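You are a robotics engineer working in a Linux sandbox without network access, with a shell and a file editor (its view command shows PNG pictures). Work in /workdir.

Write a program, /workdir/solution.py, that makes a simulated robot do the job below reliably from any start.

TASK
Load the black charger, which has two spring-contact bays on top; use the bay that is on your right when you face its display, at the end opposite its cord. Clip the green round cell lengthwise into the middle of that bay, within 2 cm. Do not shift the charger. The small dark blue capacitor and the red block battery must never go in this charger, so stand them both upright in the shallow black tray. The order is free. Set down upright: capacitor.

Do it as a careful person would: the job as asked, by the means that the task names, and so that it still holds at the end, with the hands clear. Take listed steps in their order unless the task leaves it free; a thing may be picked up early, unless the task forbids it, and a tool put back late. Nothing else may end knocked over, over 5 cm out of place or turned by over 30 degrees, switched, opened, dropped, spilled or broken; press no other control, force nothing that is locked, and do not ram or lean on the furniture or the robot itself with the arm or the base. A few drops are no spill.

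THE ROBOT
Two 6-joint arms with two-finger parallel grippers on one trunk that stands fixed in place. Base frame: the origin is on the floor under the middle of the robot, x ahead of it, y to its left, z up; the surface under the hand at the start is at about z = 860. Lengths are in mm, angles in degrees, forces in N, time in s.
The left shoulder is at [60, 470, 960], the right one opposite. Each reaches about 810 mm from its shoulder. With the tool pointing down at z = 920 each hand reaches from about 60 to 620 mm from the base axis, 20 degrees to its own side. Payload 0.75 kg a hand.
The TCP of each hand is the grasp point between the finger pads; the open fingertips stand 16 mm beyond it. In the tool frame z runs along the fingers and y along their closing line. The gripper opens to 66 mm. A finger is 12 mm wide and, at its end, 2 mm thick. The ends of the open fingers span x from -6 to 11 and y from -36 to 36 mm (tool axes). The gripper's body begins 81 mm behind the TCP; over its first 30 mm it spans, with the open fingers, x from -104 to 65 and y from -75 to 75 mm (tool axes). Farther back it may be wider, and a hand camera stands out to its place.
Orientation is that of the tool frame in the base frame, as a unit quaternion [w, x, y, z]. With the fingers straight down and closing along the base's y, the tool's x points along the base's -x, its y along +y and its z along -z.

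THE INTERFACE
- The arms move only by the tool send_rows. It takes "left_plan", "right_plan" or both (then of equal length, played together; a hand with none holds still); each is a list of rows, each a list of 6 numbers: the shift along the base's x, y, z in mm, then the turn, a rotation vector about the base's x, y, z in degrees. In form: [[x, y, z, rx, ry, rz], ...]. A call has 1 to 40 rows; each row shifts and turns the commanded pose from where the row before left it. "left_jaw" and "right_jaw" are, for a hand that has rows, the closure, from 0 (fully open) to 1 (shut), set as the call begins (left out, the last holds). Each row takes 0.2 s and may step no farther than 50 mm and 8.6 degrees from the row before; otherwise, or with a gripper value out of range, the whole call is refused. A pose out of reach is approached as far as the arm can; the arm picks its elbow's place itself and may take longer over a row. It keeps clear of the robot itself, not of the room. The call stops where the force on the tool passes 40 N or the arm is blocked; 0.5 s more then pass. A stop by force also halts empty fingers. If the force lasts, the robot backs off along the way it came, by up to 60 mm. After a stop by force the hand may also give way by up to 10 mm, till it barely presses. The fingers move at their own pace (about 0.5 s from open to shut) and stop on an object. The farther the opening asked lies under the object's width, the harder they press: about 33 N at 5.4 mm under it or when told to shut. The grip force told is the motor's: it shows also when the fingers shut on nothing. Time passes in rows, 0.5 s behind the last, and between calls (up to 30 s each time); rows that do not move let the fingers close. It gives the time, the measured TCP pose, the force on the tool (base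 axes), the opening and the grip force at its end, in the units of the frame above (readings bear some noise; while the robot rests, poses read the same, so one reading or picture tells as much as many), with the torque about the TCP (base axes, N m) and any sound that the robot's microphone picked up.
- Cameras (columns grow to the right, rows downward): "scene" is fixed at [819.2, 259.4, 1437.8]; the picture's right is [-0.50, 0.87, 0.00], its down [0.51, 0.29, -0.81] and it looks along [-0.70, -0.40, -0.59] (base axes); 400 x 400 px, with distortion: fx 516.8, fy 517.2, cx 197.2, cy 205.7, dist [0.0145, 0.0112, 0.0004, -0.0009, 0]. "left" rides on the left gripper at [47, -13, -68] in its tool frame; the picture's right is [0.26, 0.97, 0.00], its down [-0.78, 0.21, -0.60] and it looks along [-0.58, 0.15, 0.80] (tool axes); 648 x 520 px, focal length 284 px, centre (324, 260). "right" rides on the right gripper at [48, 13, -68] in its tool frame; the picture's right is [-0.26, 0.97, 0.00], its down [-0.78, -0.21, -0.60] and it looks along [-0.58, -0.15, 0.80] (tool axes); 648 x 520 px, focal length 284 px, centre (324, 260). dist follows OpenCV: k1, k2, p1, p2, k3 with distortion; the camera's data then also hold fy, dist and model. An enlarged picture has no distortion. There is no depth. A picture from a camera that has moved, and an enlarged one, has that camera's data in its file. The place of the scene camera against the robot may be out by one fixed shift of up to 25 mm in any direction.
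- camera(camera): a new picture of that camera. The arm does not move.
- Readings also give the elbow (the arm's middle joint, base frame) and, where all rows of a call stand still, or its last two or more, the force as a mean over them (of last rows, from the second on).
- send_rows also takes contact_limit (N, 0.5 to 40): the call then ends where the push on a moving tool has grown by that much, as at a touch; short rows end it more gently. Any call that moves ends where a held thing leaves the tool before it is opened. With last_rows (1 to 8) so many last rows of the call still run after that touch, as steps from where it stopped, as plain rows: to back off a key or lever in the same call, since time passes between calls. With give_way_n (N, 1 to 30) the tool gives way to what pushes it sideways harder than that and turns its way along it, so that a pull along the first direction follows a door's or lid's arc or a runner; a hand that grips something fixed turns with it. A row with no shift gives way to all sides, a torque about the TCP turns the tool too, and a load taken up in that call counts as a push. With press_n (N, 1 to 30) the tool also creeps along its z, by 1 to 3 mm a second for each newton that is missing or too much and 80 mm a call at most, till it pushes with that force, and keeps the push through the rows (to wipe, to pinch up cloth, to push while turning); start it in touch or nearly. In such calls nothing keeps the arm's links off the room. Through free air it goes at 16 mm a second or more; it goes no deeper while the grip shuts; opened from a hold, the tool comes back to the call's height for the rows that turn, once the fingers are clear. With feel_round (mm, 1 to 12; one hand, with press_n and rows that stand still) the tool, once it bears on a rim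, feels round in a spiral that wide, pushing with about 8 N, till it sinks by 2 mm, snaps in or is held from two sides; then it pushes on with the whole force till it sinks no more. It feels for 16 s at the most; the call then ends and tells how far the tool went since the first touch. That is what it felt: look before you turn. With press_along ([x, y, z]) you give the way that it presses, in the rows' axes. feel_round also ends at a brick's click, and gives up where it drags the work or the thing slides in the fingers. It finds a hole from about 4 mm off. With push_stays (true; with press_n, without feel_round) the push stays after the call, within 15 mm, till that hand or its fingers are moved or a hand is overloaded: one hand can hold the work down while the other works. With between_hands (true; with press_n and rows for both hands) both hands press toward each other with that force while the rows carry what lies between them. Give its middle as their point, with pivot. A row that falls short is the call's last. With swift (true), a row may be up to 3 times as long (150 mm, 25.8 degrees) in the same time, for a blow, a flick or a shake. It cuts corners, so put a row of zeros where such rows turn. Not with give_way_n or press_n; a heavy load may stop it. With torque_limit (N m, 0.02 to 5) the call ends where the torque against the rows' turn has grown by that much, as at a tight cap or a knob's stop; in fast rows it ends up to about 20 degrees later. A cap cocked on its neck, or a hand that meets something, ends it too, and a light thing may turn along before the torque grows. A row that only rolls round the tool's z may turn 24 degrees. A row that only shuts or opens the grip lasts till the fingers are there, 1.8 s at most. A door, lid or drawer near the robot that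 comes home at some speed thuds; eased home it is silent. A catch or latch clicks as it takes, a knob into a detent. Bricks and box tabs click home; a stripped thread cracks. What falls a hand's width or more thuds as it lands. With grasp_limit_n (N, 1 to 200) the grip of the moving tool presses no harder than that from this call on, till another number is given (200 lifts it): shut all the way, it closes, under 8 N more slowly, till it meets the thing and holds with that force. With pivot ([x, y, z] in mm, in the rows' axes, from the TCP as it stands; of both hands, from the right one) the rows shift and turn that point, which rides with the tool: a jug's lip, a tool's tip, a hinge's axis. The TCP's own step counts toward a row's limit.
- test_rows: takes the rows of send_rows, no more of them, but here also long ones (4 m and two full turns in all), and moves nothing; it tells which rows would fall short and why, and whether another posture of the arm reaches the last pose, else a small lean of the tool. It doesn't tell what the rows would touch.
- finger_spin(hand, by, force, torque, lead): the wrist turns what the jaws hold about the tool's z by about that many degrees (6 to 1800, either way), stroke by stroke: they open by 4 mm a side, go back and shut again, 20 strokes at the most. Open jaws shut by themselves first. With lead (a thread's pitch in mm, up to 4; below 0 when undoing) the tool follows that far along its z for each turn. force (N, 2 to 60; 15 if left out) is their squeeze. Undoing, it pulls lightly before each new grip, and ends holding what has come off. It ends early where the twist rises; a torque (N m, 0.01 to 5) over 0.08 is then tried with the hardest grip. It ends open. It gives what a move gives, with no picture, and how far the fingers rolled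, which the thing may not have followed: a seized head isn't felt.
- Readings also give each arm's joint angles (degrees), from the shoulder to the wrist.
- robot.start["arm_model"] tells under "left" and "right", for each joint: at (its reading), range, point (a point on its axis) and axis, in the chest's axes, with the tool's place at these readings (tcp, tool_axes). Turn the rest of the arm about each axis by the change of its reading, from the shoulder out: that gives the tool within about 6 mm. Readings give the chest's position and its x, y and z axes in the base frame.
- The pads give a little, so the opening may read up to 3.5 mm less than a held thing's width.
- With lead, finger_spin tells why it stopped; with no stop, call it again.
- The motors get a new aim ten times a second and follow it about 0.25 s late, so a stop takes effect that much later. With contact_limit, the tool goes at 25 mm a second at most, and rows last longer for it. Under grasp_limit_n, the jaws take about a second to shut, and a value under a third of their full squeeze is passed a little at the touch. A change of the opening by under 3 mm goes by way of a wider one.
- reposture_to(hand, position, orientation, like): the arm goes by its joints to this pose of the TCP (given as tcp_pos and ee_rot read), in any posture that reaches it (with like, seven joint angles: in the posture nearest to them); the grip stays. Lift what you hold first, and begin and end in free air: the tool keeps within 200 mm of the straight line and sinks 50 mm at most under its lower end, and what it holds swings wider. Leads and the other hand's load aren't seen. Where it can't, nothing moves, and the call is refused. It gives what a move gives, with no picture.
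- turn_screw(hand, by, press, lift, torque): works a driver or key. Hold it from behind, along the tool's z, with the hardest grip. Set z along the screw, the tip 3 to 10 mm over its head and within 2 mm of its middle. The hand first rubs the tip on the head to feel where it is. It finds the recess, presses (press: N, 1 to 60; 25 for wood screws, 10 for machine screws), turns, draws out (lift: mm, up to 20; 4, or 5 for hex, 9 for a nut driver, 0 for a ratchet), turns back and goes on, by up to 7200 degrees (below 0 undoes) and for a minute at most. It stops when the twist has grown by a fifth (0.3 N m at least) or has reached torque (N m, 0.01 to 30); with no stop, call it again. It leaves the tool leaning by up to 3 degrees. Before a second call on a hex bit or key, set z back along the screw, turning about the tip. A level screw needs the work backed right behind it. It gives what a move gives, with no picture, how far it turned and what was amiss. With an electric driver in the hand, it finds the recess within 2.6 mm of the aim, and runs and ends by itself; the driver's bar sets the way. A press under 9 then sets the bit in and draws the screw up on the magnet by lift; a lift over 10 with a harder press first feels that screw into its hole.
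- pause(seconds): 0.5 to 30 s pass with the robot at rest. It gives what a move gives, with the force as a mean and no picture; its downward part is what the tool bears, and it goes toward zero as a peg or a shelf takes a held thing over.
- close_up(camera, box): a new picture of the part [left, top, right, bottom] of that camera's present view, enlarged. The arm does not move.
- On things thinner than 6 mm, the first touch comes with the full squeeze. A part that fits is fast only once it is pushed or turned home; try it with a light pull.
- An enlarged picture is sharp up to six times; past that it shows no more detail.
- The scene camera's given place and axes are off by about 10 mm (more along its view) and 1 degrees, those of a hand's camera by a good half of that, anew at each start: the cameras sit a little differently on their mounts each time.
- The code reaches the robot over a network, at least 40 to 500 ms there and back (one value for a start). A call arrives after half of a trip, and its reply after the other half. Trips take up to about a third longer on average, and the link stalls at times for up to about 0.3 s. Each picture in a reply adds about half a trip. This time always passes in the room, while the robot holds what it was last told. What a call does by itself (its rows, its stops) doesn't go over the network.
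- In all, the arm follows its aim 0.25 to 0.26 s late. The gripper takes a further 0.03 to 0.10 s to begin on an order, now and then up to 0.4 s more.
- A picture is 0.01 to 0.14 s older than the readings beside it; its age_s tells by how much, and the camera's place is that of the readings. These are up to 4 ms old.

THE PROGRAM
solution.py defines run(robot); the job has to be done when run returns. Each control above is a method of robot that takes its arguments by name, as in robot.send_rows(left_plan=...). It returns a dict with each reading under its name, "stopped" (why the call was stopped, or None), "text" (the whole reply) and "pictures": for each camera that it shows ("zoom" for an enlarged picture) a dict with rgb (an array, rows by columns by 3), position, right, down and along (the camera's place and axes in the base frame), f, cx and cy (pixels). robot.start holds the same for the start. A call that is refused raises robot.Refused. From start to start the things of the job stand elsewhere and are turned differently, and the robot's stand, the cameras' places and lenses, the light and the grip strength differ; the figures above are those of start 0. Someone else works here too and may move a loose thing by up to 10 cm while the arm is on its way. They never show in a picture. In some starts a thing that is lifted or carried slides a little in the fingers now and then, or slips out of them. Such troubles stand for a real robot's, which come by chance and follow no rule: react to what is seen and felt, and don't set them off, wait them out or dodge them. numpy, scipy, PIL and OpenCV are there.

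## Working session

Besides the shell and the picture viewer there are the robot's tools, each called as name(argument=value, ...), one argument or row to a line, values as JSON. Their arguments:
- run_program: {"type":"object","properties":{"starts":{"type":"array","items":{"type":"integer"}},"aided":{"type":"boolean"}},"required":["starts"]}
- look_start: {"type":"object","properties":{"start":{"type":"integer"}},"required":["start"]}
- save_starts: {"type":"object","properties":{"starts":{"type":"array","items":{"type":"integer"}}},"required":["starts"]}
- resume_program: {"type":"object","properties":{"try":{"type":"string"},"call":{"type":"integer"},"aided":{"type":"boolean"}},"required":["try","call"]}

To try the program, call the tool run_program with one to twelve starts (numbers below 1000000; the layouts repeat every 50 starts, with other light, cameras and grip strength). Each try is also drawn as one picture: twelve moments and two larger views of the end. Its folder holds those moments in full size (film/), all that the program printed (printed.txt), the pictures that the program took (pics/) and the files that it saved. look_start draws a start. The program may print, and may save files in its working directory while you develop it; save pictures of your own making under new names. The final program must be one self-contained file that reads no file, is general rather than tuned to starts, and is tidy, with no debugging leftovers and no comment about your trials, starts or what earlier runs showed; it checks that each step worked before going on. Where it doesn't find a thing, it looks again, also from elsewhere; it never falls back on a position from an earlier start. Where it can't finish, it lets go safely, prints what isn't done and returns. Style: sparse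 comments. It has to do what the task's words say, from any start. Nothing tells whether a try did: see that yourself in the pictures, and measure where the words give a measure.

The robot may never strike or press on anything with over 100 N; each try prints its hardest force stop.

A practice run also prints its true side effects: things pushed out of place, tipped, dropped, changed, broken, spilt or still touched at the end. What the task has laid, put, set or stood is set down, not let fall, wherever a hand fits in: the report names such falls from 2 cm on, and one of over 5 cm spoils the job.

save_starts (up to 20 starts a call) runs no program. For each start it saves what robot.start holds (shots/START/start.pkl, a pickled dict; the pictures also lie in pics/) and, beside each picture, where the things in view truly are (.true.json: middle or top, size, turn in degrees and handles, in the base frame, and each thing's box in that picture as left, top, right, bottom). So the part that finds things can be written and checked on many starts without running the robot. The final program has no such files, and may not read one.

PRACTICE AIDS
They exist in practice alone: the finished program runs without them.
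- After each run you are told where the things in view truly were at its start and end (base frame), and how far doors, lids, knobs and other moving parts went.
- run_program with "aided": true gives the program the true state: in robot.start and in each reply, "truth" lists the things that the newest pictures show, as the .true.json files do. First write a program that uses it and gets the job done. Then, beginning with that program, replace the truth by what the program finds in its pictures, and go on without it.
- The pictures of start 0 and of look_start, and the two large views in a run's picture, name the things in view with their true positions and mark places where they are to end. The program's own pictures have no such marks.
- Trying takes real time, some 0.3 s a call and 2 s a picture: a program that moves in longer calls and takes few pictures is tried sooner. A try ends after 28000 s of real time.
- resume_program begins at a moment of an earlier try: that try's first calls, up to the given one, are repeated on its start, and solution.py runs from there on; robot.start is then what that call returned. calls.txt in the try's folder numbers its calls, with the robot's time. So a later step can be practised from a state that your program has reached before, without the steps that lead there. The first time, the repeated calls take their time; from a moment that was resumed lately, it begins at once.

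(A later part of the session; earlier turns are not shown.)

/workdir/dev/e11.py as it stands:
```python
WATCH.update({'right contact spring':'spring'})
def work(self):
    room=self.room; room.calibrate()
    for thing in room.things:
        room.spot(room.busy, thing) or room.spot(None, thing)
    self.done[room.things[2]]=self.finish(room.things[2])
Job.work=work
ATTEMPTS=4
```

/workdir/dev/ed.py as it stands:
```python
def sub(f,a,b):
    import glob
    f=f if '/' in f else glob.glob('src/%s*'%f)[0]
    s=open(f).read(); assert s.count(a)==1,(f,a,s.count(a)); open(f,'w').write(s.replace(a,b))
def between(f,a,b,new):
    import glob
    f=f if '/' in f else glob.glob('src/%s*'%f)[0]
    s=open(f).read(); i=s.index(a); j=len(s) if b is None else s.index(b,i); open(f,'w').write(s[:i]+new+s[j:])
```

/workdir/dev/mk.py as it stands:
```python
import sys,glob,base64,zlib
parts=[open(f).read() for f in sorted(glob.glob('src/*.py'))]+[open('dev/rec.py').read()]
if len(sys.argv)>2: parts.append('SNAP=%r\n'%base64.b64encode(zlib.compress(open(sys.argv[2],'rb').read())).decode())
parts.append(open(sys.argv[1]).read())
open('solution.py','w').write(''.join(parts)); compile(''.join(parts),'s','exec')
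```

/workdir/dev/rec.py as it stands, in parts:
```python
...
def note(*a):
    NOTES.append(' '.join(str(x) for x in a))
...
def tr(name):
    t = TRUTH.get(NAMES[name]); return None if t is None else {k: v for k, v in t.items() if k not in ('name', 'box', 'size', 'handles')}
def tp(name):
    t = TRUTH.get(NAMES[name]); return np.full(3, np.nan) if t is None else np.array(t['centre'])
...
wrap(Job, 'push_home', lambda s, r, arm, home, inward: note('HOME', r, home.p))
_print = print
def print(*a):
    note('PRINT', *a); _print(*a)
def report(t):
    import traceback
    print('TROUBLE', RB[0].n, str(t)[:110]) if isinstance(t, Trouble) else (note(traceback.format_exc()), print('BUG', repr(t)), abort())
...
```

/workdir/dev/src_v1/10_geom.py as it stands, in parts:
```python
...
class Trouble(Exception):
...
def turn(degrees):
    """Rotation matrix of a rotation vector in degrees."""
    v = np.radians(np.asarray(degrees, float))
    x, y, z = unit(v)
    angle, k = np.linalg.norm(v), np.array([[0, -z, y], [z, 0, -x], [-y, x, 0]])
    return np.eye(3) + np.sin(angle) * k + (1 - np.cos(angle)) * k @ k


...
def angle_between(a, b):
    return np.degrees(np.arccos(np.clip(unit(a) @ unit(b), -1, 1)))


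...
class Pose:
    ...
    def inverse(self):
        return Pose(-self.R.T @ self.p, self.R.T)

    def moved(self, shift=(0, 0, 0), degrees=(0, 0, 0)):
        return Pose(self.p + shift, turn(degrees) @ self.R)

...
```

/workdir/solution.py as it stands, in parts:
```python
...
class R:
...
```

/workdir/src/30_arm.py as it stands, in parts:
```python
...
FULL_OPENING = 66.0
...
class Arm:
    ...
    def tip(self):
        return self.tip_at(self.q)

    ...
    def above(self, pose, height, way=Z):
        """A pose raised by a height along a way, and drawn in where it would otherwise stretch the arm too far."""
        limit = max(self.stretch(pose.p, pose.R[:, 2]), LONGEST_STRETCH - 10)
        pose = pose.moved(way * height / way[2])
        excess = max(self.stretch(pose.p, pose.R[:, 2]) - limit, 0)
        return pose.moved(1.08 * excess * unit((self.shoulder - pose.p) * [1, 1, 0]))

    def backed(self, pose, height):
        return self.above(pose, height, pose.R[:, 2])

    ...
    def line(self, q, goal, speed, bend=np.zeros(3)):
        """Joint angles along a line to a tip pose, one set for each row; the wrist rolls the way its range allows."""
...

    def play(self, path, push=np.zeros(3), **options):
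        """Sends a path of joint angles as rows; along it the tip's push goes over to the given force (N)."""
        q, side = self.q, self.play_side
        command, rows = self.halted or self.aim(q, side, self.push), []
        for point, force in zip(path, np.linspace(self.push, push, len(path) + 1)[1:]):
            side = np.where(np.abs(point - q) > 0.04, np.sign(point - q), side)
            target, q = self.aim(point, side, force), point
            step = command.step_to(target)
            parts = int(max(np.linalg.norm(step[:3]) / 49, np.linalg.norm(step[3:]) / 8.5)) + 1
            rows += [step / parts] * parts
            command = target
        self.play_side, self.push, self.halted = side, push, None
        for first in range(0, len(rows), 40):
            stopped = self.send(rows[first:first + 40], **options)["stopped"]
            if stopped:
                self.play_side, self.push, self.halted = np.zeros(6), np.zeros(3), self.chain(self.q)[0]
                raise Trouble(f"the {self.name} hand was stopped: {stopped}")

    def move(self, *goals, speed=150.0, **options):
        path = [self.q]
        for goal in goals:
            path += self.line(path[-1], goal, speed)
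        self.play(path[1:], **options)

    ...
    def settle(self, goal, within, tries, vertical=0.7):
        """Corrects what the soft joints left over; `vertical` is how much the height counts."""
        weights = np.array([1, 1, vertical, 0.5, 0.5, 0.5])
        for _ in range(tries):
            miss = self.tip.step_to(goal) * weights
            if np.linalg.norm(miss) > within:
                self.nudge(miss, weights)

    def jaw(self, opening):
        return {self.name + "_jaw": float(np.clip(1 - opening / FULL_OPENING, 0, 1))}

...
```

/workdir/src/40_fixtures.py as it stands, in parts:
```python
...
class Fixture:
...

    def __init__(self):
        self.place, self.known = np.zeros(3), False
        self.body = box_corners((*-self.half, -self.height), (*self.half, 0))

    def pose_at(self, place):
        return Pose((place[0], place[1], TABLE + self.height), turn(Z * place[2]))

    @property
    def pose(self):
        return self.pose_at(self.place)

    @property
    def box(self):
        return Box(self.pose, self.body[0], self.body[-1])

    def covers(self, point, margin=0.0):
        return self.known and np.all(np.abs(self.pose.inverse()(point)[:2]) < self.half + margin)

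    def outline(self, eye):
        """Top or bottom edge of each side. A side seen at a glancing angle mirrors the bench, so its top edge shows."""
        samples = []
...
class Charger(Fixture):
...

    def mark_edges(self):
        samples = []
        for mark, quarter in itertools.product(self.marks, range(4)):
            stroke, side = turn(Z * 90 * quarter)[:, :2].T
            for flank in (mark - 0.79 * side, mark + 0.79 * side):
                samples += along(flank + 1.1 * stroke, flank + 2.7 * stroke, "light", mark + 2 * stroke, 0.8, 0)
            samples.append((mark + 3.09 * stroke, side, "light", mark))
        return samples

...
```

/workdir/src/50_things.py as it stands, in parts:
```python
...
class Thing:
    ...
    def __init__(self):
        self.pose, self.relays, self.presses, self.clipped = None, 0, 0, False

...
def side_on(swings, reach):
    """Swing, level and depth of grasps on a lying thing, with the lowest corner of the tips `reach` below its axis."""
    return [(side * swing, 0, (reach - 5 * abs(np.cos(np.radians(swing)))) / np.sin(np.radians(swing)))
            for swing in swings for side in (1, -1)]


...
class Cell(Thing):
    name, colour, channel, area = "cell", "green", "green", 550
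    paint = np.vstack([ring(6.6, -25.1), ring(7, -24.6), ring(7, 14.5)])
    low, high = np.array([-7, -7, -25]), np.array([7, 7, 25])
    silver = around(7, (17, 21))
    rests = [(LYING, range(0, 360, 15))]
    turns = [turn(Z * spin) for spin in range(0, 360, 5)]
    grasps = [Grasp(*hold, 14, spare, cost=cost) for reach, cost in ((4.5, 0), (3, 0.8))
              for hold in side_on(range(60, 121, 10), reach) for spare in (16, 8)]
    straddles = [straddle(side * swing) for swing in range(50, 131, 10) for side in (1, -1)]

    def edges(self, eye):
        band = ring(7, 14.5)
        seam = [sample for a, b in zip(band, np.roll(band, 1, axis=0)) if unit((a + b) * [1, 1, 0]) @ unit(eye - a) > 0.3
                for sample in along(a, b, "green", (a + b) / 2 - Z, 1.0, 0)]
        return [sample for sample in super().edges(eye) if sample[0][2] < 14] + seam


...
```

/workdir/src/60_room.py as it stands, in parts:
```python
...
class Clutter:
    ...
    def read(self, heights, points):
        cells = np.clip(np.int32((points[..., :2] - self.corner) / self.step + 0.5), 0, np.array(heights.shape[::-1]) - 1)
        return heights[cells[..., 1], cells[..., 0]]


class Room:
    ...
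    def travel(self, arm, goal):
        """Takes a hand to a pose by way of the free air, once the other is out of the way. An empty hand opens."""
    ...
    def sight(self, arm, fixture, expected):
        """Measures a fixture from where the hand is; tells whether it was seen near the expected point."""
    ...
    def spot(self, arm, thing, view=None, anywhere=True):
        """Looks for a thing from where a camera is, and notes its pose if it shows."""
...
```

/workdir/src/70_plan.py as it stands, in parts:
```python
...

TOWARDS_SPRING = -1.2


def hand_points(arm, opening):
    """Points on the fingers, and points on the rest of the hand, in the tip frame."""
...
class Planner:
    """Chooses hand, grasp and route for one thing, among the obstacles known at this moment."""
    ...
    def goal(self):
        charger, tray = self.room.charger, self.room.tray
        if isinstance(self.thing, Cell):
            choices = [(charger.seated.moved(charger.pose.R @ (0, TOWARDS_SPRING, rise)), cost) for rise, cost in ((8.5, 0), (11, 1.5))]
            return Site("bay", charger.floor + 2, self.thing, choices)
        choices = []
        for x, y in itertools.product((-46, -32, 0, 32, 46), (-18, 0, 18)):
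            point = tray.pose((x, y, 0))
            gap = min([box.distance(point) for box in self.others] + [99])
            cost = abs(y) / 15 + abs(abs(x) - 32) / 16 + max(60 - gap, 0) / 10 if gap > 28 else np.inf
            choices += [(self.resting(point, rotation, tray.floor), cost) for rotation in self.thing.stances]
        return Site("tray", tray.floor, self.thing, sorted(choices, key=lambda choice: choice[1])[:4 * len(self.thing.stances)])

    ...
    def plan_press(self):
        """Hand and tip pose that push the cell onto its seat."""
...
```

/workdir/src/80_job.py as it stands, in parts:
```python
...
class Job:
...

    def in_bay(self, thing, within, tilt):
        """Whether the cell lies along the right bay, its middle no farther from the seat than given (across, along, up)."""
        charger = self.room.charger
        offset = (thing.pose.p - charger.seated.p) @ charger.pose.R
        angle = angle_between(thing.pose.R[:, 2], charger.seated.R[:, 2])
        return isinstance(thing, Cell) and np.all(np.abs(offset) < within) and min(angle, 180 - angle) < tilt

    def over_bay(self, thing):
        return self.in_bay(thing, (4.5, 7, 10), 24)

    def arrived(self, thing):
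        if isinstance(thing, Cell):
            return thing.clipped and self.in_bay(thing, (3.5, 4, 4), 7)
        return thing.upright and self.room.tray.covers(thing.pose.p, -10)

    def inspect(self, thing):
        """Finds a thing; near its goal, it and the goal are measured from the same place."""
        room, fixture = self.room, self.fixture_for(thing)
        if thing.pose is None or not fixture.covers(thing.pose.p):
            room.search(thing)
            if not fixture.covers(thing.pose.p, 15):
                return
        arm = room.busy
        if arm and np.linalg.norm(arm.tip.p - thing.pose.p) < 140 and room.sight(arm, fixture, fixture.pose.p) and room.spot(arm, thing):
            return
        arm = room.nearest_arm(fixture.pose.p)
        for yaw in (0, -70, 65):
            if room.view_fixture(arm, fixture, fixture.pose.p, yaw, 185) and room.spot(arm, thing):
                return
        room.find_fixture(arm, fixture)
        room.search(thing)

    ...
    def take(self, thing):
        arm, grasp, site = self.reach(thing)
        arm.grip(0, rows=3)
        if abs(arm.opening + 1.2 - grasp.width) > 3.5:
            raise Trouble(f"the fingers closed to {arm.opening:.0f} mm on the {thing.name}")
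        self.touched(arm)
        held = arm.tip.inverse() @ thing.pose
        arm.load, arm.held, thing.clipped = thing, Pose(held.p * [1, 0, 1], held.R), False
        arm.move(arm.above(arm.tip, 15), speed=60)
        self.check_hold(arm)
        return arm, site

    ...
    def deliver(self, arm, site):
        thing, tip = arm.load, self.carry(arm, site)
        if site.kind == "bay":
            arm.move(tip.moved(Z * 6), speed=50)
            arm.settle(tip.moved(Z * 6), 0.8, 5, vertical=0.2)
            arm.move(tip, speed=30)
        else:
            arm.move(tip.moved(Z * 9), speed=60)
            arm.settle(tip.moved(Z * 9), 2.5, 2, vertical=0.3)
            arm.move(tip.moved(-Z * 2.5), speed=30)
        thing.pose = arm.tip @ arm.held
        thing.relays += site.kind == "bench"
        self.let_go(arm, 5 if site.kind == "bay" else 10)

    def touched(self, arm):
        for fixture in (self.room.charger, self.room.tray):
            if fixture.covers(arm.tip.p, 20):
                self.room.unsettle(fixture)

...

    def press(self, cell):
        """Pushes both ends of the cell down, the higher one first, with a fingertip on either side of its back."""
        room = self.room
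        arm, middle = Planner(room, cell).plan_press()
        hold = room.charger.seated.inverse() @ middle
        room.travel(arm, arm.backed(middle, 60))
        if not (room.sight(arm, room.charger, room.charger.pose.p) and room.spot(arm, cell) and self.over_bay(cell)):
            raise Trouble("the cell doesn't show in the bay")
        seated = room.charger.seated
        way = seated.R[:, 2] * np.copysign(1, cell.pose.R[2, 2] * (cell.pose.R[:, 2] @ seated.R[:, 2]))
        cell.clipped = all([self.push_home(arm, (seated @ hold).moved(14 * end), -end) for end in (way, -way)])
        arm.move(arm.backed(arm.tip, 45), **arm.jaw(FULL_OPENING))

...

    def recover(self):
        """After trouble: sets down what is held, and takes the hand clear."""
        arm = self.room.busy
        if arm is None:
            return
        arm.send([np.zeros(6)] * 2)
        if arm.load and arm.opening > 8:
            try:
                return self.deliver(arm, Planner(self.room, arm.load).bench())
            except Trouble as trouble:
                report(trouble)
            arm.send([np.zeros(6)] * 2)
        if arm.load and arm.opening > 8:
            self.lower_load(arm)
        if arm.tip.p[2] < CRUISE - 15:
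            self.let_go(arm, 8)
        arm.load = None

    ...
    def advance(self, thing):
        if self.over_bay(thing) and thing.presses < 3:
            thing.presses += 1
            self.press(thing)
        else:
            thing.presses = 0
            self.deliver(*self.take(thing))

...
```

```bash
cd /workdir && python3 - <<'EOF'
exec(open('dev/ed.py').read())
sub('30','''    def play(self, path, push=np.zeros(3), **options):
        """Sends a path of joint angles as rows; along it the tip's push goes over to the given force (N)."""
        q, side = self.q, self.play_side
''','''    def play(self, path, push=np.zeros(3), aimed=None, **options):
        """Sends a path of joint angles as rows; along it the tip's push goes over to the given force (N).

        `aimed` are the joint angles last aimed at, for a hand that something keeps from getting there."""
        q, side = self.q if aimed is None else aimed, self.play_side
''')
sub('70',"TOWARDS_SPRING = -1.2\n\n\n","")
sub('70',"choices = [(charger.seated.moved(charger.pose.R @ (0, TOWARDS_SPRING, rise)), cost) for rise, cost in ((8.5, 0), (11, 1.5))]",
 "choices = [(charger.laid.moved(Z * rise), cost) for rise, cost in ((0, 0), (2, 1.5))]")
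sub('40','''    def mark_edges(self):''','''    @property
    def laid(self):
        """Pose of a cell with its plus end down against the contact and its minus end just over the spring's ramp."""
        return self.pose @ Pose((17.5, 0.4, 8.5), turn(-X * 104))

    def mark_edges(self):''')
sub('50',"side_on(range(60, 121, 10), reach)","side_on(range(50, 131, 10), reach)")
sub('80','''            arm.move(tip.moved(Z * 6), speed=50)
            arm.settle(tip.moved(Z * 6), 0.8, 5, vertical=0.2)
''','''            hover = tip.moved(self.room.charger.pose.R @ (0, -2.3, 7))
            arm.move(hover, speed=50)
            arm.settle(hover, 0.8, 5, vertical=0.2)
''')
between('80',"    def in_bay(","    def inspect(",'''    def over_bay(self, thing):
        """Whether it is the cell, lying plus to plus along the right bay, clipped in or not."""
        charger = self.room.charger
        offset = (thing.pose.p - charger.seated.p) @ charger.pose.R
        aligned = angle_between(thing.pose.R[:, 2], charger.seated.R[:, 2]) < 25
        return isinstance(thing, Cell) and aligned and np.all(np.abs(offset) < (5, 7, 10))

    def rise(self, cell):
        """How far the cell's higher end stands above its seat."""
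        return cell.pose.p[2] + 22 * abs(cell.pose.R[2, 2]) - self.room.charger.seated.p[2]

    def arrived(self, thing):
        if isinstance(thing, Cell):
            return thing.clipped and self.over_bay(thing) and self.rise(thing) < 7
        return thing.upright and self.room.tray.covers(thing.pose.p, -10)

''')
between('80',"    def press(","    def recover(",'''    def see_in_bay(self, arm, cell):
        room = self.room
        if not (room.sight(arm, room.charger, room.charger.pose.p) and room.spot(arm, cell) and self.over_bay(cell)):
            raise Trouble("the cell doesn't show in the bay")

    def press(self, cell):
        """Pushes both ends of the cell down, the higher one first, with a fingertip on either side of its back."""
        room, felt_before = self.room, cell.felt_home
        arm, middle = Planner(room, cell).plan_press()
        hold = room.charger.seated.inverse() @ middle
        room.travel(arm, arm.backed(middle, 60))
        self.see_in_bay(arm, cell)
        seated = room.charger.seated
        high = seated.R[:, 2] * np.copysign(1, cell.pose.R[2, 2])
        cell.felt_home = all([self.push_home(arm, (seated @ hold).moved(14 * end), -end) for end in (high, -high)])
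        cell.clipped = cell.felt_home and felt_before
        arm.move(arm.backed(middle, 60), **arm.jaw(FULL_OPENING))
        self.see_in_bay(arm, cell)
        cell.clipped |= cell.felt_home and self.rise(cell) < 3.3

    def push_home(self, arm, home, inward):
        """Pushes harder and harder, and a little towards the cell's middle; tells whether the tips came to rest at `home`."""
        arm.move(home.moved(Z * 14), speed=60, **arm.jaw(STRADDLE))
        arm.settle(home.moved(Z * 14), 1.0, 4, vertical=0.2)
        path = arm.line(arm.q, home, 30)
        try:
            arm.play(path)
            for force in range(4, 20, 3):
                arm.play(path[-1:] * 2, push=force * (0.3 * inward - Z), aimed=path[-1])
                if arm.tip.p[2] < home.p[2] + 1:
                    break
        except Trouble as trouble:
            report(trouble)
        down = -3.5 < arm.tip.p[2] - home.p[2] < 1.5
        self.touched(arm)
        arm.play([arm.q] * 3, aimed=path[-1])
        arm.move(arm.above(arm.tip, home.p[2] + 16 - arm.tip.p[2]), speed=40)
        return down

''')
sub('80',"        arm.load, arm.held, thing.clipped = thing, Pose(held.p * [1, 0, 1], held.R), False\n","        arm.load, arm.held = thing, Pose(held.p * [1, 0, 1], held.R)\n        thing.presses, thing.felt_home, thing.clipped = 0, False, False\n")
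sub('80',"""            thing.presses = 0
            self.deliver""","""            thing.presses = 0
            self.deliver""")
sub('50',"self.pose, self.relays, self.presses, self.clipped = None, 0, 0, False","self.pose, self.relays = None, 0\n        self.presses, self.felt_home, self.clipped = 0, False, False")
sub('dev/rec.py',"_print = print\n","""_lg = Job.let_go
def let_go(s, arm, gap):
    c = s.room.charger
    if c.covers(arm.tip.p): note('LAY', s.room.robot.n, 'model', c.pose.inverse()(s.room.things[2].pose.p), 'true', tp('cell') - tp('charger'), (tr('cell') or {}).get('foot_top_z'))
    _lg(s, arm, gap)
Job.let_go = let_go
_print = print
""")
EOF
cat > dev/cell.sh <<'EOF'
for d in runs/$1_*; do echo == $d; awk '/^PLAN.* cell /{f=1} f' $d/notes.txt | grep -E "PRESS|push|STOP|PRINT|not yet|ARRIVED|~|PLAN|HOME|LAY" | grep -v "spring\|\(ARRIVED\|Done\|done\).*\(batt\|capa\)" | awk '/^push/{p=$0; n++; next} /^HOME/{print "  " n, substr(p,1,60), $0; n=0; next} {print}' | cut -c1-140; done
EOF
python3 dev/b6.py 9 3 1 14 | grep cell; python3 dev/mk.py dev/e11.py
```

```text
9 cell l 8.2 o30 y -98 p-28 r 14 s565 > bay [498   0 911] y -90 p-44 r  0 s551 9.1s
3 cell r 11.8 o22 y  98 p-28 r-14 s291 > bay [498   0 911] y 100 p-14 r-19 s572 8.4s
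1 cell l 7.6 o30 y -98 p-28 r 14 s552 > bay [498  50 911] y -90 p-44 r  0 s524 8.4s
14 cell l 5.6 o22 y -90 p  0 r 19 s480 > bay [448  50 911] y -90 p-14 r  0 s557 8.1s
```

run_program(
  starts=[1,9,5,15],
  aided=true,
)

```text
start 1: the program ran to its end; ended at 251 s after 143 calls; force stops 0; side effects: none; picture: runs/023_start1/film.png
truly, at the start (base frame, mm): rechargeable cell middle [330.0, -137.0, 867.0], turned 0.0 degrees; right charger bay top [498.0, 50.0, 896.0], turned 0.0 degrees; capacitor middle [420.0, 139.0, 875.0], turned -126.0 degrees; antistatic tray top [430.0, -200.0, 863.0], turned 0.0 degrees; block battery middle [390.0, 232.0, 884.0], turned -89.0 degrees; antistatic tray middle [430.0, -200.0, 871.0], turned 0.0 degrees; cell charger middle [480.0, 50.0, 883.0], turned 0.0 degrees; cell charger cord middle [501.0, 202.0, 878.0]; supply lead plug middle [588.0, 0.0, 863.0], turned -90.0 degrees; cell charger plug middle [490.0, 300.0, 881.0], turned 0.0 degrees; cleaning cloth middle [368.0, 368.0, 861.0]; antistatic brush middle [540.0, 220.0, 868.0], turned 0.0 degrees; four-port controller board middle [626.0, -324.0, 882.0], turned -90.0 degrees; fan push switch middle [680.0, -291.0, 903.0], slid to -0.0 (shut 0.0, open 3.0); blue audio board middle [585.0, 282.0, 865.0], turned -98.0 degrees; printed fan bracket middle [700.0, -301.0, 890.0], turned -94.0 degrees
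truly, at the end (base frame, mm): rechargeable cell middle [497.0, 51.0, 908.0], turned -1.0 degrees; right charger bay top [498.0, 50.0, 896.0], turned 0.0 degrees; capacitor middle [420.0, 139.0, 875.0], turned -126.0 degrees; antistatic tray top [430.0, -200.0, 863.0], turned 0.0 degrees; block battery middle [390.0, 232.0, 884.0], turned -89.0 degrees; cleaning cloth middle [368.0, 368.0, 861.0]; cell charger plug middle [490.0, 300.0, 881.0], turned 0.0 degrees; antistatic tray middle [430.0, -200.0, 871.0], turned 0.0 degrees; cell charger cord middle [501.0, 202.0, 878.0]; lab beaker middle [575.0, 440.0, 907.0], turned -90.0 degrees; antistatic brush middle [540.0, 220.0, 868.0], turned 0.0 degrees; blue audio board middle [585.0, 282.0, 865.0], turned -98.0 degrees; four-port controller board middle [626.0, -324.0, 882.0], turned -90.0 degrees; card loader board middle [640.0, -463.0, 882.0], turned -88.0 degrees; cell charger middle [480.0, 50.0, 883.0], turned 0.0 degrees; left contact spring middle [463.0, 25.0, 903.0], slid to -0.0 (shut 0.0, open 3.0)
truly, parts that move: fan push switch slides from 0 (shut) to 3 (open) mm: -0 at the start, -0 to -0 on the way, -0 at the end; ultrasonic bath power switch turns from -12 (shut) to 12 (open) degrees: -12 at the start, -12 to -12 on the way, -12 at the end; voltage dial turns from 0 (shut) to 240 (open) degrees: 0 at the start, 0 to 0 on the way, 0 at the end; left contact spring slides from 0 (shut) to 3 (open) mm: -0 at the start, -0 to -0 on the way, -0 at the end; right contact spring slides from 0 (shut) to 3 (open) mm: -0 at the start, -0 to -0 on the way, -0 at the end; disc hub turns from 0 (shut) to 360 (open) degrees: -0 at the start, -0 to -0 on the way, -0 at the end; fan rotor turns from 0 (shut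) to 360 (open) degrees: 0 at the start, 0 to 0 on the way, 0 at the end; reset lever turns from 0 (shut) to 22 (open) degrees: -0 at the start, -0 to -0 on the way, -0 at the end
TROUBLE 88 the cell doesn't show in the bay
TROUBLE 111 the cell never showed twice in the same place
TROUBLE 137 the cell never showed twice in the same place
NOT done: the battery in the tray
NOT done: the capacitor in the tray
NOT done: the cell in the charger

start 9: the program ran to its end; ended at 164 s after 125 calls; force stops 0; side effects: none; picture: runs/023_start9/film.png
truly, at the start (base frame, mm): rechargeable cell middle [392.0, -119.0, 867.0], turned 0.0 degrees; right charger bay top [498.0, 0.0, 896.0], turned 0.0 degrees; capacitor middle [459.0, 125.0, 875.0], turned -2.0 degrees; antistatic tray top [430.0, -250.0, 863.0], turned 0.0 degrees; block battery middle [422.0, 214.0, 884.0], turned -89.0 degrees; antistatic tray middle [430.0, -250.0, 871.0], turned 0.0 degrees; left contact spring middle [463.0, -25.0, 903.0], slid to -0.0 (shut 0.0, open 3.0); cell charger middle [480.0, 0.0, 883.0], turned 0.0 degrees; cell charger cord middle [501.0, 152.0, 878.0]; cell charger plug middle [490.0, 250.0, 881.0], turned 0.0 degrees; cleaning cloth middle [368.0, 318.0, 861.0]; antistatic brush middle [540.0, 170.0, 868.0], turned 0.0 degrees; four-port controller board middle [626.0, -374.0, 882.0], turned -90.0 degrees; supply lead plug middle [588.0, -50.0, 863.0], turned -90.0 degrees; fan push switch middle [680.0, -341.0, 903.0], slid to -0.0 (shut 0.0, open 3.0); blue audio board middle [585.0, 232.0, 865.0], turned -98.0 degrees
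truly, at the end (base frame, mm): rechargeable cell middle [496.0, 1.0, 903.0], turned 0.0 degrees; right charger bay top [498.0, 0.0, 896.0], turned 0.0 degrees; capacitor middle [459.0, 125.0, 875.0], turned -2.0 degrees; antistatic tray top [430.0, -250.0, 863.0], turned 0.0 degrees; block battery middle [422.0, 214.0, 884.0], turned -89.0 degrees; cleaning cloth middle [368.0, 318.0, 861.0]; antistatic tray middle [430.0, -250.0, 871.0], turned 0.0 degrees; cell charger plug middle [490.0, 250.0, 881.0], turned 0.0 degrees; lab beaker middle [575.0, 390.0, 907.0], turned -90.0 degrees; jug of flux cleaner middle [555.0, 500.0, 923.0], turned 0.0 degrees; cell charger cord middle [501.0, 152.0, 878.0]; four-port controller board middle [626.0, -374.0, 882.0], turned -90.0 degrees; antistatic brush middle [540.0, 170.0, 868.0], turned 0.0 degrees; blue audio board middle [585.0, 232.0, 865.0], turned -98.0 degrees; left contact spring middle [463.0, -25.0, 903.0], slid to -0.0 (shut 0.0, open 3.0); card loader board middle [640.0, -513.0, 882.0], turned -88.0 degrees
truly, parts that move: left contact spring slides from 0 (shut) to 3 (open) mm: -0 at the start, -0 to -0 on the way, -0 at the end; fan push switch slides from 0 (shut) to 3 (open) mm: -0 at the start, -0 to -0 on the way, -0 at the end; bath start button slides from 0 (shut) to 2 (open) mm: -0 at the start, -0 to -0 on the way, -0 at the end; ultrasonic bath power switch turns from -12 (shut) to 12 (open) degrees: -12 at the start, -12 to -12 on the way, -12 at the end; right contact spring slides from 0 (shut) to 3 (open) mm: -0 at the start, -0 to 1.5 on the way, 1.2 at the end; disc hub turns from 0 (shut) to 360 (open) degrees: -0 at the start, -0 to -0 on the way, -0 at the end; fan rotor turns from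 0 (shut) to 360 (open) degrees: 0 at the start, 0 to 0 on the way, 0 at the end
TROUBLE 90 the right hand was stopped: stopped in row 3 (right hand): the held thing left the tool; the commanded pose is
NOT done: the battery in the tray
NOT done: the capacitor in the tray
NOT done: the cell in the charger

start 5: the program ran to its end; ended at 262 s after 181 calls; force stops 0; side effects: none; picture: runs/023_start5/film.png
truly, at the start (base frame, mm): rechargeable cell middle [318.0, -140.0, 867.0], turned 0.0 degrees; right charger bay top [448.0, 0.0, 896.0], turned 0.0 degrees; capacitor middle [440.0, 116.0, 875.0], turned -25.0 degrees; antistatic tray top [380.0, -250.0, 863.0], turned 0.0 degrees; block battery middle [295.0, 198.0, 884.0], turned 110.0 degrees; antistatic tray middle [380.0, -250.0, 871.0], turned 0.0 degrees; left contact spring middle [413.0, -25.0, 903.0], slid to -0.0 (shut 0.0, open 3.0); cell charger middle [430.0, 0.0, 883.0], turned 0.0 degrees; right contact spring middle [448.0, -25.0, 903.0], slid to -0.0 (shut 0.0, open 3.0); cell charger cord middle [459.0, 154.0, 876.0]; cell charger plug middle [440.0, 250.0, 881.0], turned 0.0 degrees; antistatic brush middle [490.0, 170.0, 868.0], turned 0.0 degrees; supply lead plug middle [538.0, -50.0, 863.0], turned -90.0 degrees; four-port controller board middle [576.0, -374.0, 882.0], turned -90.0 degrees; cleaning cloth middle [318.0, 318.0, 861.0]; fan push switch middle [630.0, -341.0, 903.0], slid to -0.0 (shut 0.0, open 3.0)
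truly, at the end (base frame, mm): rechargeable cell middle [446.0, 4.0, 903.0], turned -180.0 degrees; right charger bay top [446.0, 3.0, 896.0], turned 0.0 degrees; capacitor middle [438.0, 118.0, 875.0], turned -23.0 degrees; antistatic tray top [380.0, -250.0, 863.0], turned 0.0 degrees; block battery middle [295.0, 198.0, 884.0], turned 110.0 degrees; cleaning cloth middle [318.0, 318.0, 861.0]; antistatic tray middle [380.0, -250.0, 871.0], turned 0.0 degrees; cell charger plug middle [440.0, 251.0, 881.0], turned 0.0 degrees; cell charger cord middle [459.0, 156.0, 877.0]; four-port controller board middle [576.0, -374.0, 882.0], turned -90.0 degrees; reset lever middle [570.0, -322.0, 894.0], turned to -0.0 degrees (shut 0.0, open 22.0); antistatic brush middle [490.0, 171.0, 868.0], turned -1.0 degrees; blue audio board middle [535.0, 232.0, 865.0], turned -98.0 degrees; card loader board middle [590.0, -513.0, 882.0], turned -88.0 degrees; fan push switch middle [630.0, -341.0, 903.0], slid to -0.0 (shut 0.0, open 3.0); disc hub middle [620.0, -503.0, 919.0], turned to -0.0 degrees (shut 0.0, open 360.0)
truly, parts that move: left contact spring slides from 0 (shut) to 3 (open) mm: -0 at the start, -0 to -0 on the way, -0 at the end; right contact spring slides from 0 (shut) to 3 (open) mm: -0 at the start, -0 to 1.3 on the way, 1.2 at the end; fan push switch slides from 0 (shut) to 3 (open) mm: -0 at the start, -0 to -0 on the way, -0 at the end; ultrasonic bath power switch turns from -12 (shut) to 12 (open) degrees: -12 at the start, -12 to -12 on the way, -12 at the end; disc hub turns from 0 (shut) to 360 (open) degrees: -0 at the start, -0 to -0 on the way, -0 at the end; fan rotor turns from 0 (shut) to 360 (open) degrees: 0 at the start, 0 to 0 on the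 way, 0 at the end; voltage dial turns from 0 (shut) to 240 (open) degrees: 0 at the start, 0 to 0 on the way, 0 at the end; bath start button slides from 0 (shut) to 2 (open) mm: -0 at the start, -0 to -0 on the way, -0 at the end
TROUBLE 98 the right hand was stopped: stopped in row 2 (right hand): the held thing left the tool; the commanded pose is
TROUBLE 112 the cell doesn't show in the bay
TROUBLE 160 the left hand was stopped: stopped in row 2 (left hand): the held thing left the tool; the commanded pose is n
NOT done: the battery in the tray
NOT done: the capacitor in the tray
NOT done: the cell in the charger

start 15: the program ran to its end; ended at 280 s after 171 calls; force stops 0; side effects: none; picture: runs/023_start15/film.png
truly, at the start (base frame, mm): rechargeable cell middle [321.0, -70.0, 867.0], turned 0.0 degrees; right charger bay top [498.0, 0.0, 896.0], turned 0.0 degrees; capacitor middle [429.0, 101.0, 875.0], turned 2.0 degrees; antistatic tray top [430.0, -250.0, 863.0], turned 0.0 degrees; block battery middle [339.0, 179.0, 884.0], turned -104.0 degrees; antistatic tray middle [430.0, -250.0, 871.0], turned 0.0 degrees; left contact spring middle [463.0, -25.0, 903.0], slid to -0.0 (shut 0.0, open 3.0); cell charger middle [480.0, 0.0, 883.0], turned 0.0 degrees; right contact spring middle [498.0, -25.0, 903.0], slid to -0.0 (shut 0.0, open 3.0); cell charger cord middle [501.0, 152.0, 878.0]; cleaning cloth middle [368.0, 318.0, 861.0]; cell charger plug middle [490.0, 250.0, 881.0], turned 0.0 degrees; antistatic brush middle [540.0, 170.0, 868.0], turned 0.0 degrees; supply lead plug middle [588.0, -50.0, 863.0], turned -90.0 degrees; four-port controller board middle [626.0, -374.0, 882.0], turned -90.0 degrees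; fan push switch middle [680.0, -341.0, 903.0], slid to -0.0 (shut 0.0, open 3.0)
truly, at the end (base frame, mm): rechargeable cell middle [495.0, 1.0, 903.0], turned 0.0 degrees; right charger bay top [493.0, 1.0, 896.0], turned 0.0 degrees; capacitor middle [429.0, 101.0, 875.0], turned 2.0 degrees; antistatic tray top [430.0, -250.0, 863.0], turned 0.0 degrees; block battery middle [339.0, 179.0, 884.0], turned -104.0 degrees; cleaning cloth middle [368.0, 318.0, 861.0]; antistatic tray middle [430.0, -250.0, 871.0], turned 0.0 degrees; cell charger plug middle [490.0, 250.0, 881.0], turned -1.0 degrees; cell charger cord middle [499.0, 152.0, 878.0]; antistatic brush middle [540.0, 170.0, 868.0], turned 0.0 degrees; four-port controller board middle [626.0, -374.0, 882.0], turned -90.0 degrees; blue audio board middle [585.0, 232.0, 865.0], turned -98.0 degrees; left contact spring middle [458.0, -24.0, 903.0], slid to -0.0 (shut 0.0, open 3.0); card loader board middle [640.0, -513.0, 882.0], turned -88.0 degrees
truly, parts that move: left contact spring slides from 0 (shut) to 3 (open) mm: -0 at the start, -0 to -0 on the way, -0 at the end; right contact spring slides from 0 (shut) to 3 (open) mm: -0 at the start, -0 to 1.3 on the way, 1.2 at the end; fan push switch slides from 0 (shut) to 3 (open) mm: -0 at the start, -0 to -0 on the way, -0 at the end; bath start button slides from 0 (shut) to 2 (open) mm: -0 at the start, -0 to -0 on the way, -0 at the end; ultrasonic bath power switch turns from -12 (shut) to 12 (open) degrees: -12 at the start, -12 to -12 on the way, -12 at the end; voltage dial turns from 0 (shut) to 240 (open) degrees: 0 at the start, 0 to 0 on the way, 0 at the end; disc hub turns from 0 (shut) to 360 (open) degrees: -0 at the start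, -0 to -0 on the way, -0 at the end; reset lever turns from 0 (shut) to 22 (open) degrees: -0 at the start, -0 to -0 on the way, -0 at the end
NOT done: the battery in the tray
NOT done: the capacitor in the tray
NOT done: the cell in the charger
```

```bash
cd /workdir && wc -l src/*.py && cat src/80_job.py
```

```text
   95 src/10_geom.py
  154 src/20_view.py
  193 src/30_arm.py
  147 src/40_fixtures.py
  158 src/50_things.py
  271 src/60_room.py
  155 src/70_plan.py
  284 src/80_job.py
 1457 total


# ---------------------------------------------------------------- the job

ROUNDS, ATTEMPTS = 4, 5


class Job:
    def __init__(self, robot):
        self.room, self.troubled = Room(robot), False
        self.done = dict.fromkeys(self.room.things, False)

    def fixture_for(self, thing):
        return self.room.charger if isinstance(thing, Cell) else self.room.tray

    def over_bay(self, thing):
        """Whether it is the cell, lying plus to plus along the right bay, clipped in or not."""
        charger = self.room.charger
        offset = (thing.pose.p - charger.seated.p) @ charger.pose.R
        aligned = angle_between(thing.pose.R[:, 2], charger.seated.R[:, 2]) < 25
        return isinstance(thing, Cell) and aligned and np.all(np.abs(offset) < (5, 7, 10))

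    def rise(self, cell):
        """How far the cell's higher end stands above its seat."""
        return cell.pose.p[2] + 22 * abs(cell.pose.R[2, 2]) - self.room.charger.seated.p[2]

    def arrived(self, thing):
        if isinstance(thing, Cell):
            return thing.clipped and self.over_bay(thing) and self.rise(thing) < 7
        return thing.upright and self.room.tray.covers(thing.pose.p, -10)

    def inspect(self, thing):
        """Finds a thing; near its goal, it and the goal are measured from the same place."""
        room, fixture = self.room, self.fixture_for(thing)
        if thing.pose is None or not fixture.covers(thing.pose.p):
            room.search(thing)
            if not fixture.covers(thing.pose.p, 15):
                return
        arm = room.busy
        if arm and np.linalg.norm(arm.tip.p - thing.pose.p) < 140 and room.sight(arm, fixture, fixture.pose.p) and room.spot(arm, thing):
            return
        arm = room.nearest_arm(fixture.pose.p)
        for yaw in (0, -70, 65):
            if room.view_fixture(arm, fixture, fixture.pose.p, yaw, 185) and room.spot(arm, thing):
                return
        room.find_fixture(arm, fixture)
        room.search(thing)

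    def confirm(self, arm, thing, grasp, within, others=()):
        """The tip pose for a grasp after a new look, or None if the thing isn't where it was."""
        room, before = self.room, thing.pose
        view = room.look(arm)
        if not room.spot(arm, thing, view):
            room.search(thing)
            return None
        for other in others:
            room.spot(arm, other, view, anywhere=False)
        planner = Planner(room, thing)
        tip, _ = planner.best(arm, planner.here(), grasp.pose, grasp.opening)
        if tip is not None and np.linalg.norm(thing.pose.p - before.p) < within and angle_between(tip.R[:, 1], arm.tip.R[:, 1]) < 25:
            return tip
        return None

    def reach(self, thing):
        """Puts an open hand round the thing, looking twice on the way; returns hand, grasp and the site to go to."""
        room = self.room
        for _ in range(6):
            arm, grasp, tip, site = Planner(room, thing).plan()
            room.travel(arm, arm.backed(tip, 75))
            tip = self.confirm(arm, thing, grasp, 18, [other for other in room.things if other is not thing])
            if tip is None:
                continue
            clear = thing.pose(thing.body)[:, 2].max() + 9 - tip.p[2]
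            arm.move(arm.backed(tip, clear), **arm.jaw(grasp.opening))
            tip = self.confirm(arm, thing, grasp, 6)
            if tip is not None:
                arm.settle(arm.backed(tip, clear), 1.5, 3, vertical=0.3)
                arm.move(tip, speed=50)
                arm.settle(tip, 1.3, 3)
                return arm, grasp, site
        raise Trouble(f"the {thing.name} never showed twice in the same place")

    def take(self, thing):
        arm, grasp, site = self.reach(thing)
        arm.grip(0, rows=3)
        if abs(arm.opening + 1.2 - grasp.width) > 3.5:
            raise Trouble(f"the fingers closed to {arm.opening:.0f} mm on the {thing.name}")
        self.touched(arm)
        held = arm.tip.inverse() @ thing.pose
        arm.load, arm.held = thing, Pose(held.p * [1, 0, 1], held.R)
        thing.presses, thing.felt_home, thing.clipped = 0, False, False
        arm.move(arm.above(arm.tip, 15), speed=60)
        self.check_hold(arm)
        return arm, site

    def check_hold(self, arm):
        """Makes sure that the load is still between the fingers, and measures how it sits there."""
        room, thing = self.room, arm.load
        if arm.opening < 8:
            raise Trouble(f"the {thing.name} slipped out of the fingers")
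        close = room.zoom(room.look(arm), arm.tip(arm.held(thing.body)), 12, at_load=True)
        close.pose = arm.mount
        fit = fit_edges(close, arm.held, thing.edges, [4, 0.7, 4, 2, 8, 2], [5, 3, 1.5, 1])
        if fit.share > 0.6 and fit.count > 12:
            arm.held = fit.pose
        return fit

    def target(self, arm, site):
        """The tip pose that leaves the load on a site, as things stand now."""
        planner = Planner(self.room, arm.load)
        tip, _ = planner.best(arm, site if site.kind == "bench" else planner.goal(), arm.held.inverse(), arm.opening + 6)
        if tip is None:
            raise Trouble(f"the {arm.name} hand can't set the {arm.load.name} down as it holds it")
        return planner, tip

    def carry(self, arm, site):
        """Brings the load over a site and checks both; returns the tip pose that leaves it there."""
        room, fixture = self.room, self.fixture_for(arm.load)
        (planner, tip), found = self.target(arm, site), site.kind == "bench"
        for _ in range(4):
            first, last, bend = planner.route(arm, arm.held, tip)
            path = arm.line(arm.q, first, 80)
            arm.play(path + arm.line(path[-1], last, 100, bend))
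            there = site.kind != "bench" and room.sight(arm, fixture, fixture.pose.p) or found
            if not there:
                room.find_fixture(arm, fixture)
                found = True
            self.check_hold(arm)
            before, (planner, tip) = tip, self.target(arm, site)
            if there and np.linalg.norm(tip.p - before.p) < 12 and angle_between(tip.R[:, 0], before.R[:, 0]) < 20:
                return tip
        raise Trouble(f"the place for the {arm.load.name} keeps changing")

    def deliver(self, arm, site):
        thing, tip = arm.load, self.carry(arm, site)
        if site.kind == "bay":
            hover = tip.moved(self.room.charger.pose.R @ (0, -2.3, 7))
            arm.move(hover, speed=50)
            arm.settle(hover, 0.8, 5, vertical=0.2)
            arm.move(tip, speed=30)
        else:
            arm.move(tip.moved(Z * 9), speed=60)
            arm.settle(tip.moved(Z * 9), 2.5, 2, vertical=0.3)
            arm.move(tip.moved(-Z * 2.5), speed=30)
        thing.pose = arm.tip @ arm.held
        thing.relays += site.kind == "bench"
        self.let_go(arm, 5 if site.kind == "bay" else 10)

    def touched(self, arm):
        for fixture in (self.room.charger, self.room.tray):
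            if fixture.covers(arm.tip.p, 20):
                self.room.unsettle(fixture)

    def let_go(self, arm, gap):
        arm.load = None
        self.touched(arm)
        arm.grip(arm.opening + gap, rows=2)
        arm.move(arm.backed(arm.tip, 32), speed=60)
        arm.move(arm.backed(arm.tip, 35), **arm.jaw(FULL_OPENING))

    def see_in_bay(self, arm, cell):
        room = self.room
        if not (room.sight(arm, room.charger, room.charger.pose.p) and room.spot(arm, cell) and self.over_bay(cell)):
            raise Trouble("the cell doesn't show in the bay")

    def press(self, cell):
        """Pushes both ends of the cell down, the higher one first, with a fingertip on either side of its back."""
        room, felt_before = self.room, cell.felt_home
        arm, middle = Planner(room, cell).plan_press()
        hold = room.charger.seated.inverse() @ middle
        room.travel(arm, arm.backed(middle, 60))
        self.see_in_bay(arm, cell)
        seated = room.charger.seated
        high = seated.R[:, 2] * np.copysign(1, cell.pose.R[2, 2])
        cell.felt_home = all([self.push_home(arm, (seated @ hold).moved(14 * end), -end) for end in (high, -high)])
        cell.clipped = cell.felt_home and felt_before
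        arm.move(arm.backed(middle, 60), **arm.jaw(FULL_OPENING))
        self.see_in_bay(arm, cell)
        cell.clipped |= cell.felt_home and self.rise(cell) < 3.3

    def push_home(self, arm, home, inward):
        """Pushes harder and harder, and a little towards the cell's middle; tells whether the tips came to rest at `home`."""
        arm.move(home.moved(Z * 14), speed=60, **arm.jaw(STRADDLE))
        arm.settle(home.moved(Z * 14), 1.0, 4, vertical=0.2)
        path = arm.line(arm.q, home, 30)
        try:
            arm.play(path)
            for force in range(4, 20, 3):
                arm.play(path[-1:] * 2, push=force * (0.3 * inward - Z), aimed=path[-1])
                if arm.tip.p[2] < home.p[2] + 1:
                    break
        except Trouble as trouble:
            report(trouble)
        down = -3.5 < arm.tip.p[2] - home.p[2] < 1.5
        self.touched(arm)
        arm.play([arm.q] * 3, aimed=path[-1])
        arm.move(arm.above(arm.tip, home.p[2] + 16 - arm.tip.p[2]), speed=40)
        return down

    def recover(self):
        """After trouble: sets down what is held, and takes the hand clear."""
        arm = self.room.busy
        if arm is None:
            return
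        arm.send([np.zeros(6)] * 2)
        if arm.load and arm.opening > 8:
            try:
                return self.deliver(arm, Planner(self.room, arm.load).bench())
            except Trouble as trouble:
                report(trouble)
            arm.send([np.zeros(6)] * 2)
        if arm.load and arm.opening > 8:
            self.lower_load(arm)
        if arm.tip.p[2] < CRUISE - 15:
            self.let_go(arm, 8)
        arm.load = None

    def lower_load(self, arm):
        """Lowers the load onto whatever lies under it."""
        room, pose = self.room, arm.tip @ arm.held
        floor = max([TABLE] + [fixture.floor for fixture in (room.tray, room.charger) if fixture.covers(pose.p)])
        arm.move(arm.tip.moved(Z * (floor - 2 - arm.load.bottom(pose))), speed=30)

    def attempt(self, step, *arguments):
        """Runs a step, after clearing up the trouble of the one before; returns its result, or None."""
        try:
            if self.troubled:
                self.recover()
            self.troubled = False
            return step(*arguments)
        except Exception as trouble:
            report(trouble)
            self.troubled = True
            return None

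    def check(self, thing):
        self.done[thing] = False
        self.inspect(thing)
        self.done[thing] = self.arrived(thing)
        return True

    def advance(self, thing):
        if self.over_bay(thing) and thing.presses < 3:
            thing.presses += 1
            self.press(thing)
        else:
            thing.presses = 0
            self.deliver(*self.take(thing))

    def finish(self, thing):
        """Works on a thing until a look shows it where it belongs; tells whether the first look already did."""
        for count in range(ATTEMPTS + 1):
            if self.attempt(self.check, thing) is None:
                break
            if self.done[thing]:
                return count == 0
            if count < ATTEMPTS:
                self.attempt(self.advance, thing)
        return False

    def work(self):
        """Goes over the three things till a whole round finds nothing to do."""
        room = self.room
        if not (self.attempt(room.calibrate) or self.attempt(room.calibrate)):
            return
        for thing in room.things[::-1]:
            self.attempt(room.search, thing)
        for _ in range(ROUNDS):
            if all([self.finish(thing) for thing in room.things]):
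                break


def report(trouble):
    print(trouble)


def run(robot):
    job = Job(robot)
    job.work()
    for _ in range(2):
        if job.room.busy:
            job.attempt(job.room.park, job.room.busy)
    for thing, done in job.done.items():
        print(f"{'Done' if done else 'NOT done'}: the {thing.name} in the {job.fixture_for(thing).name}")
```

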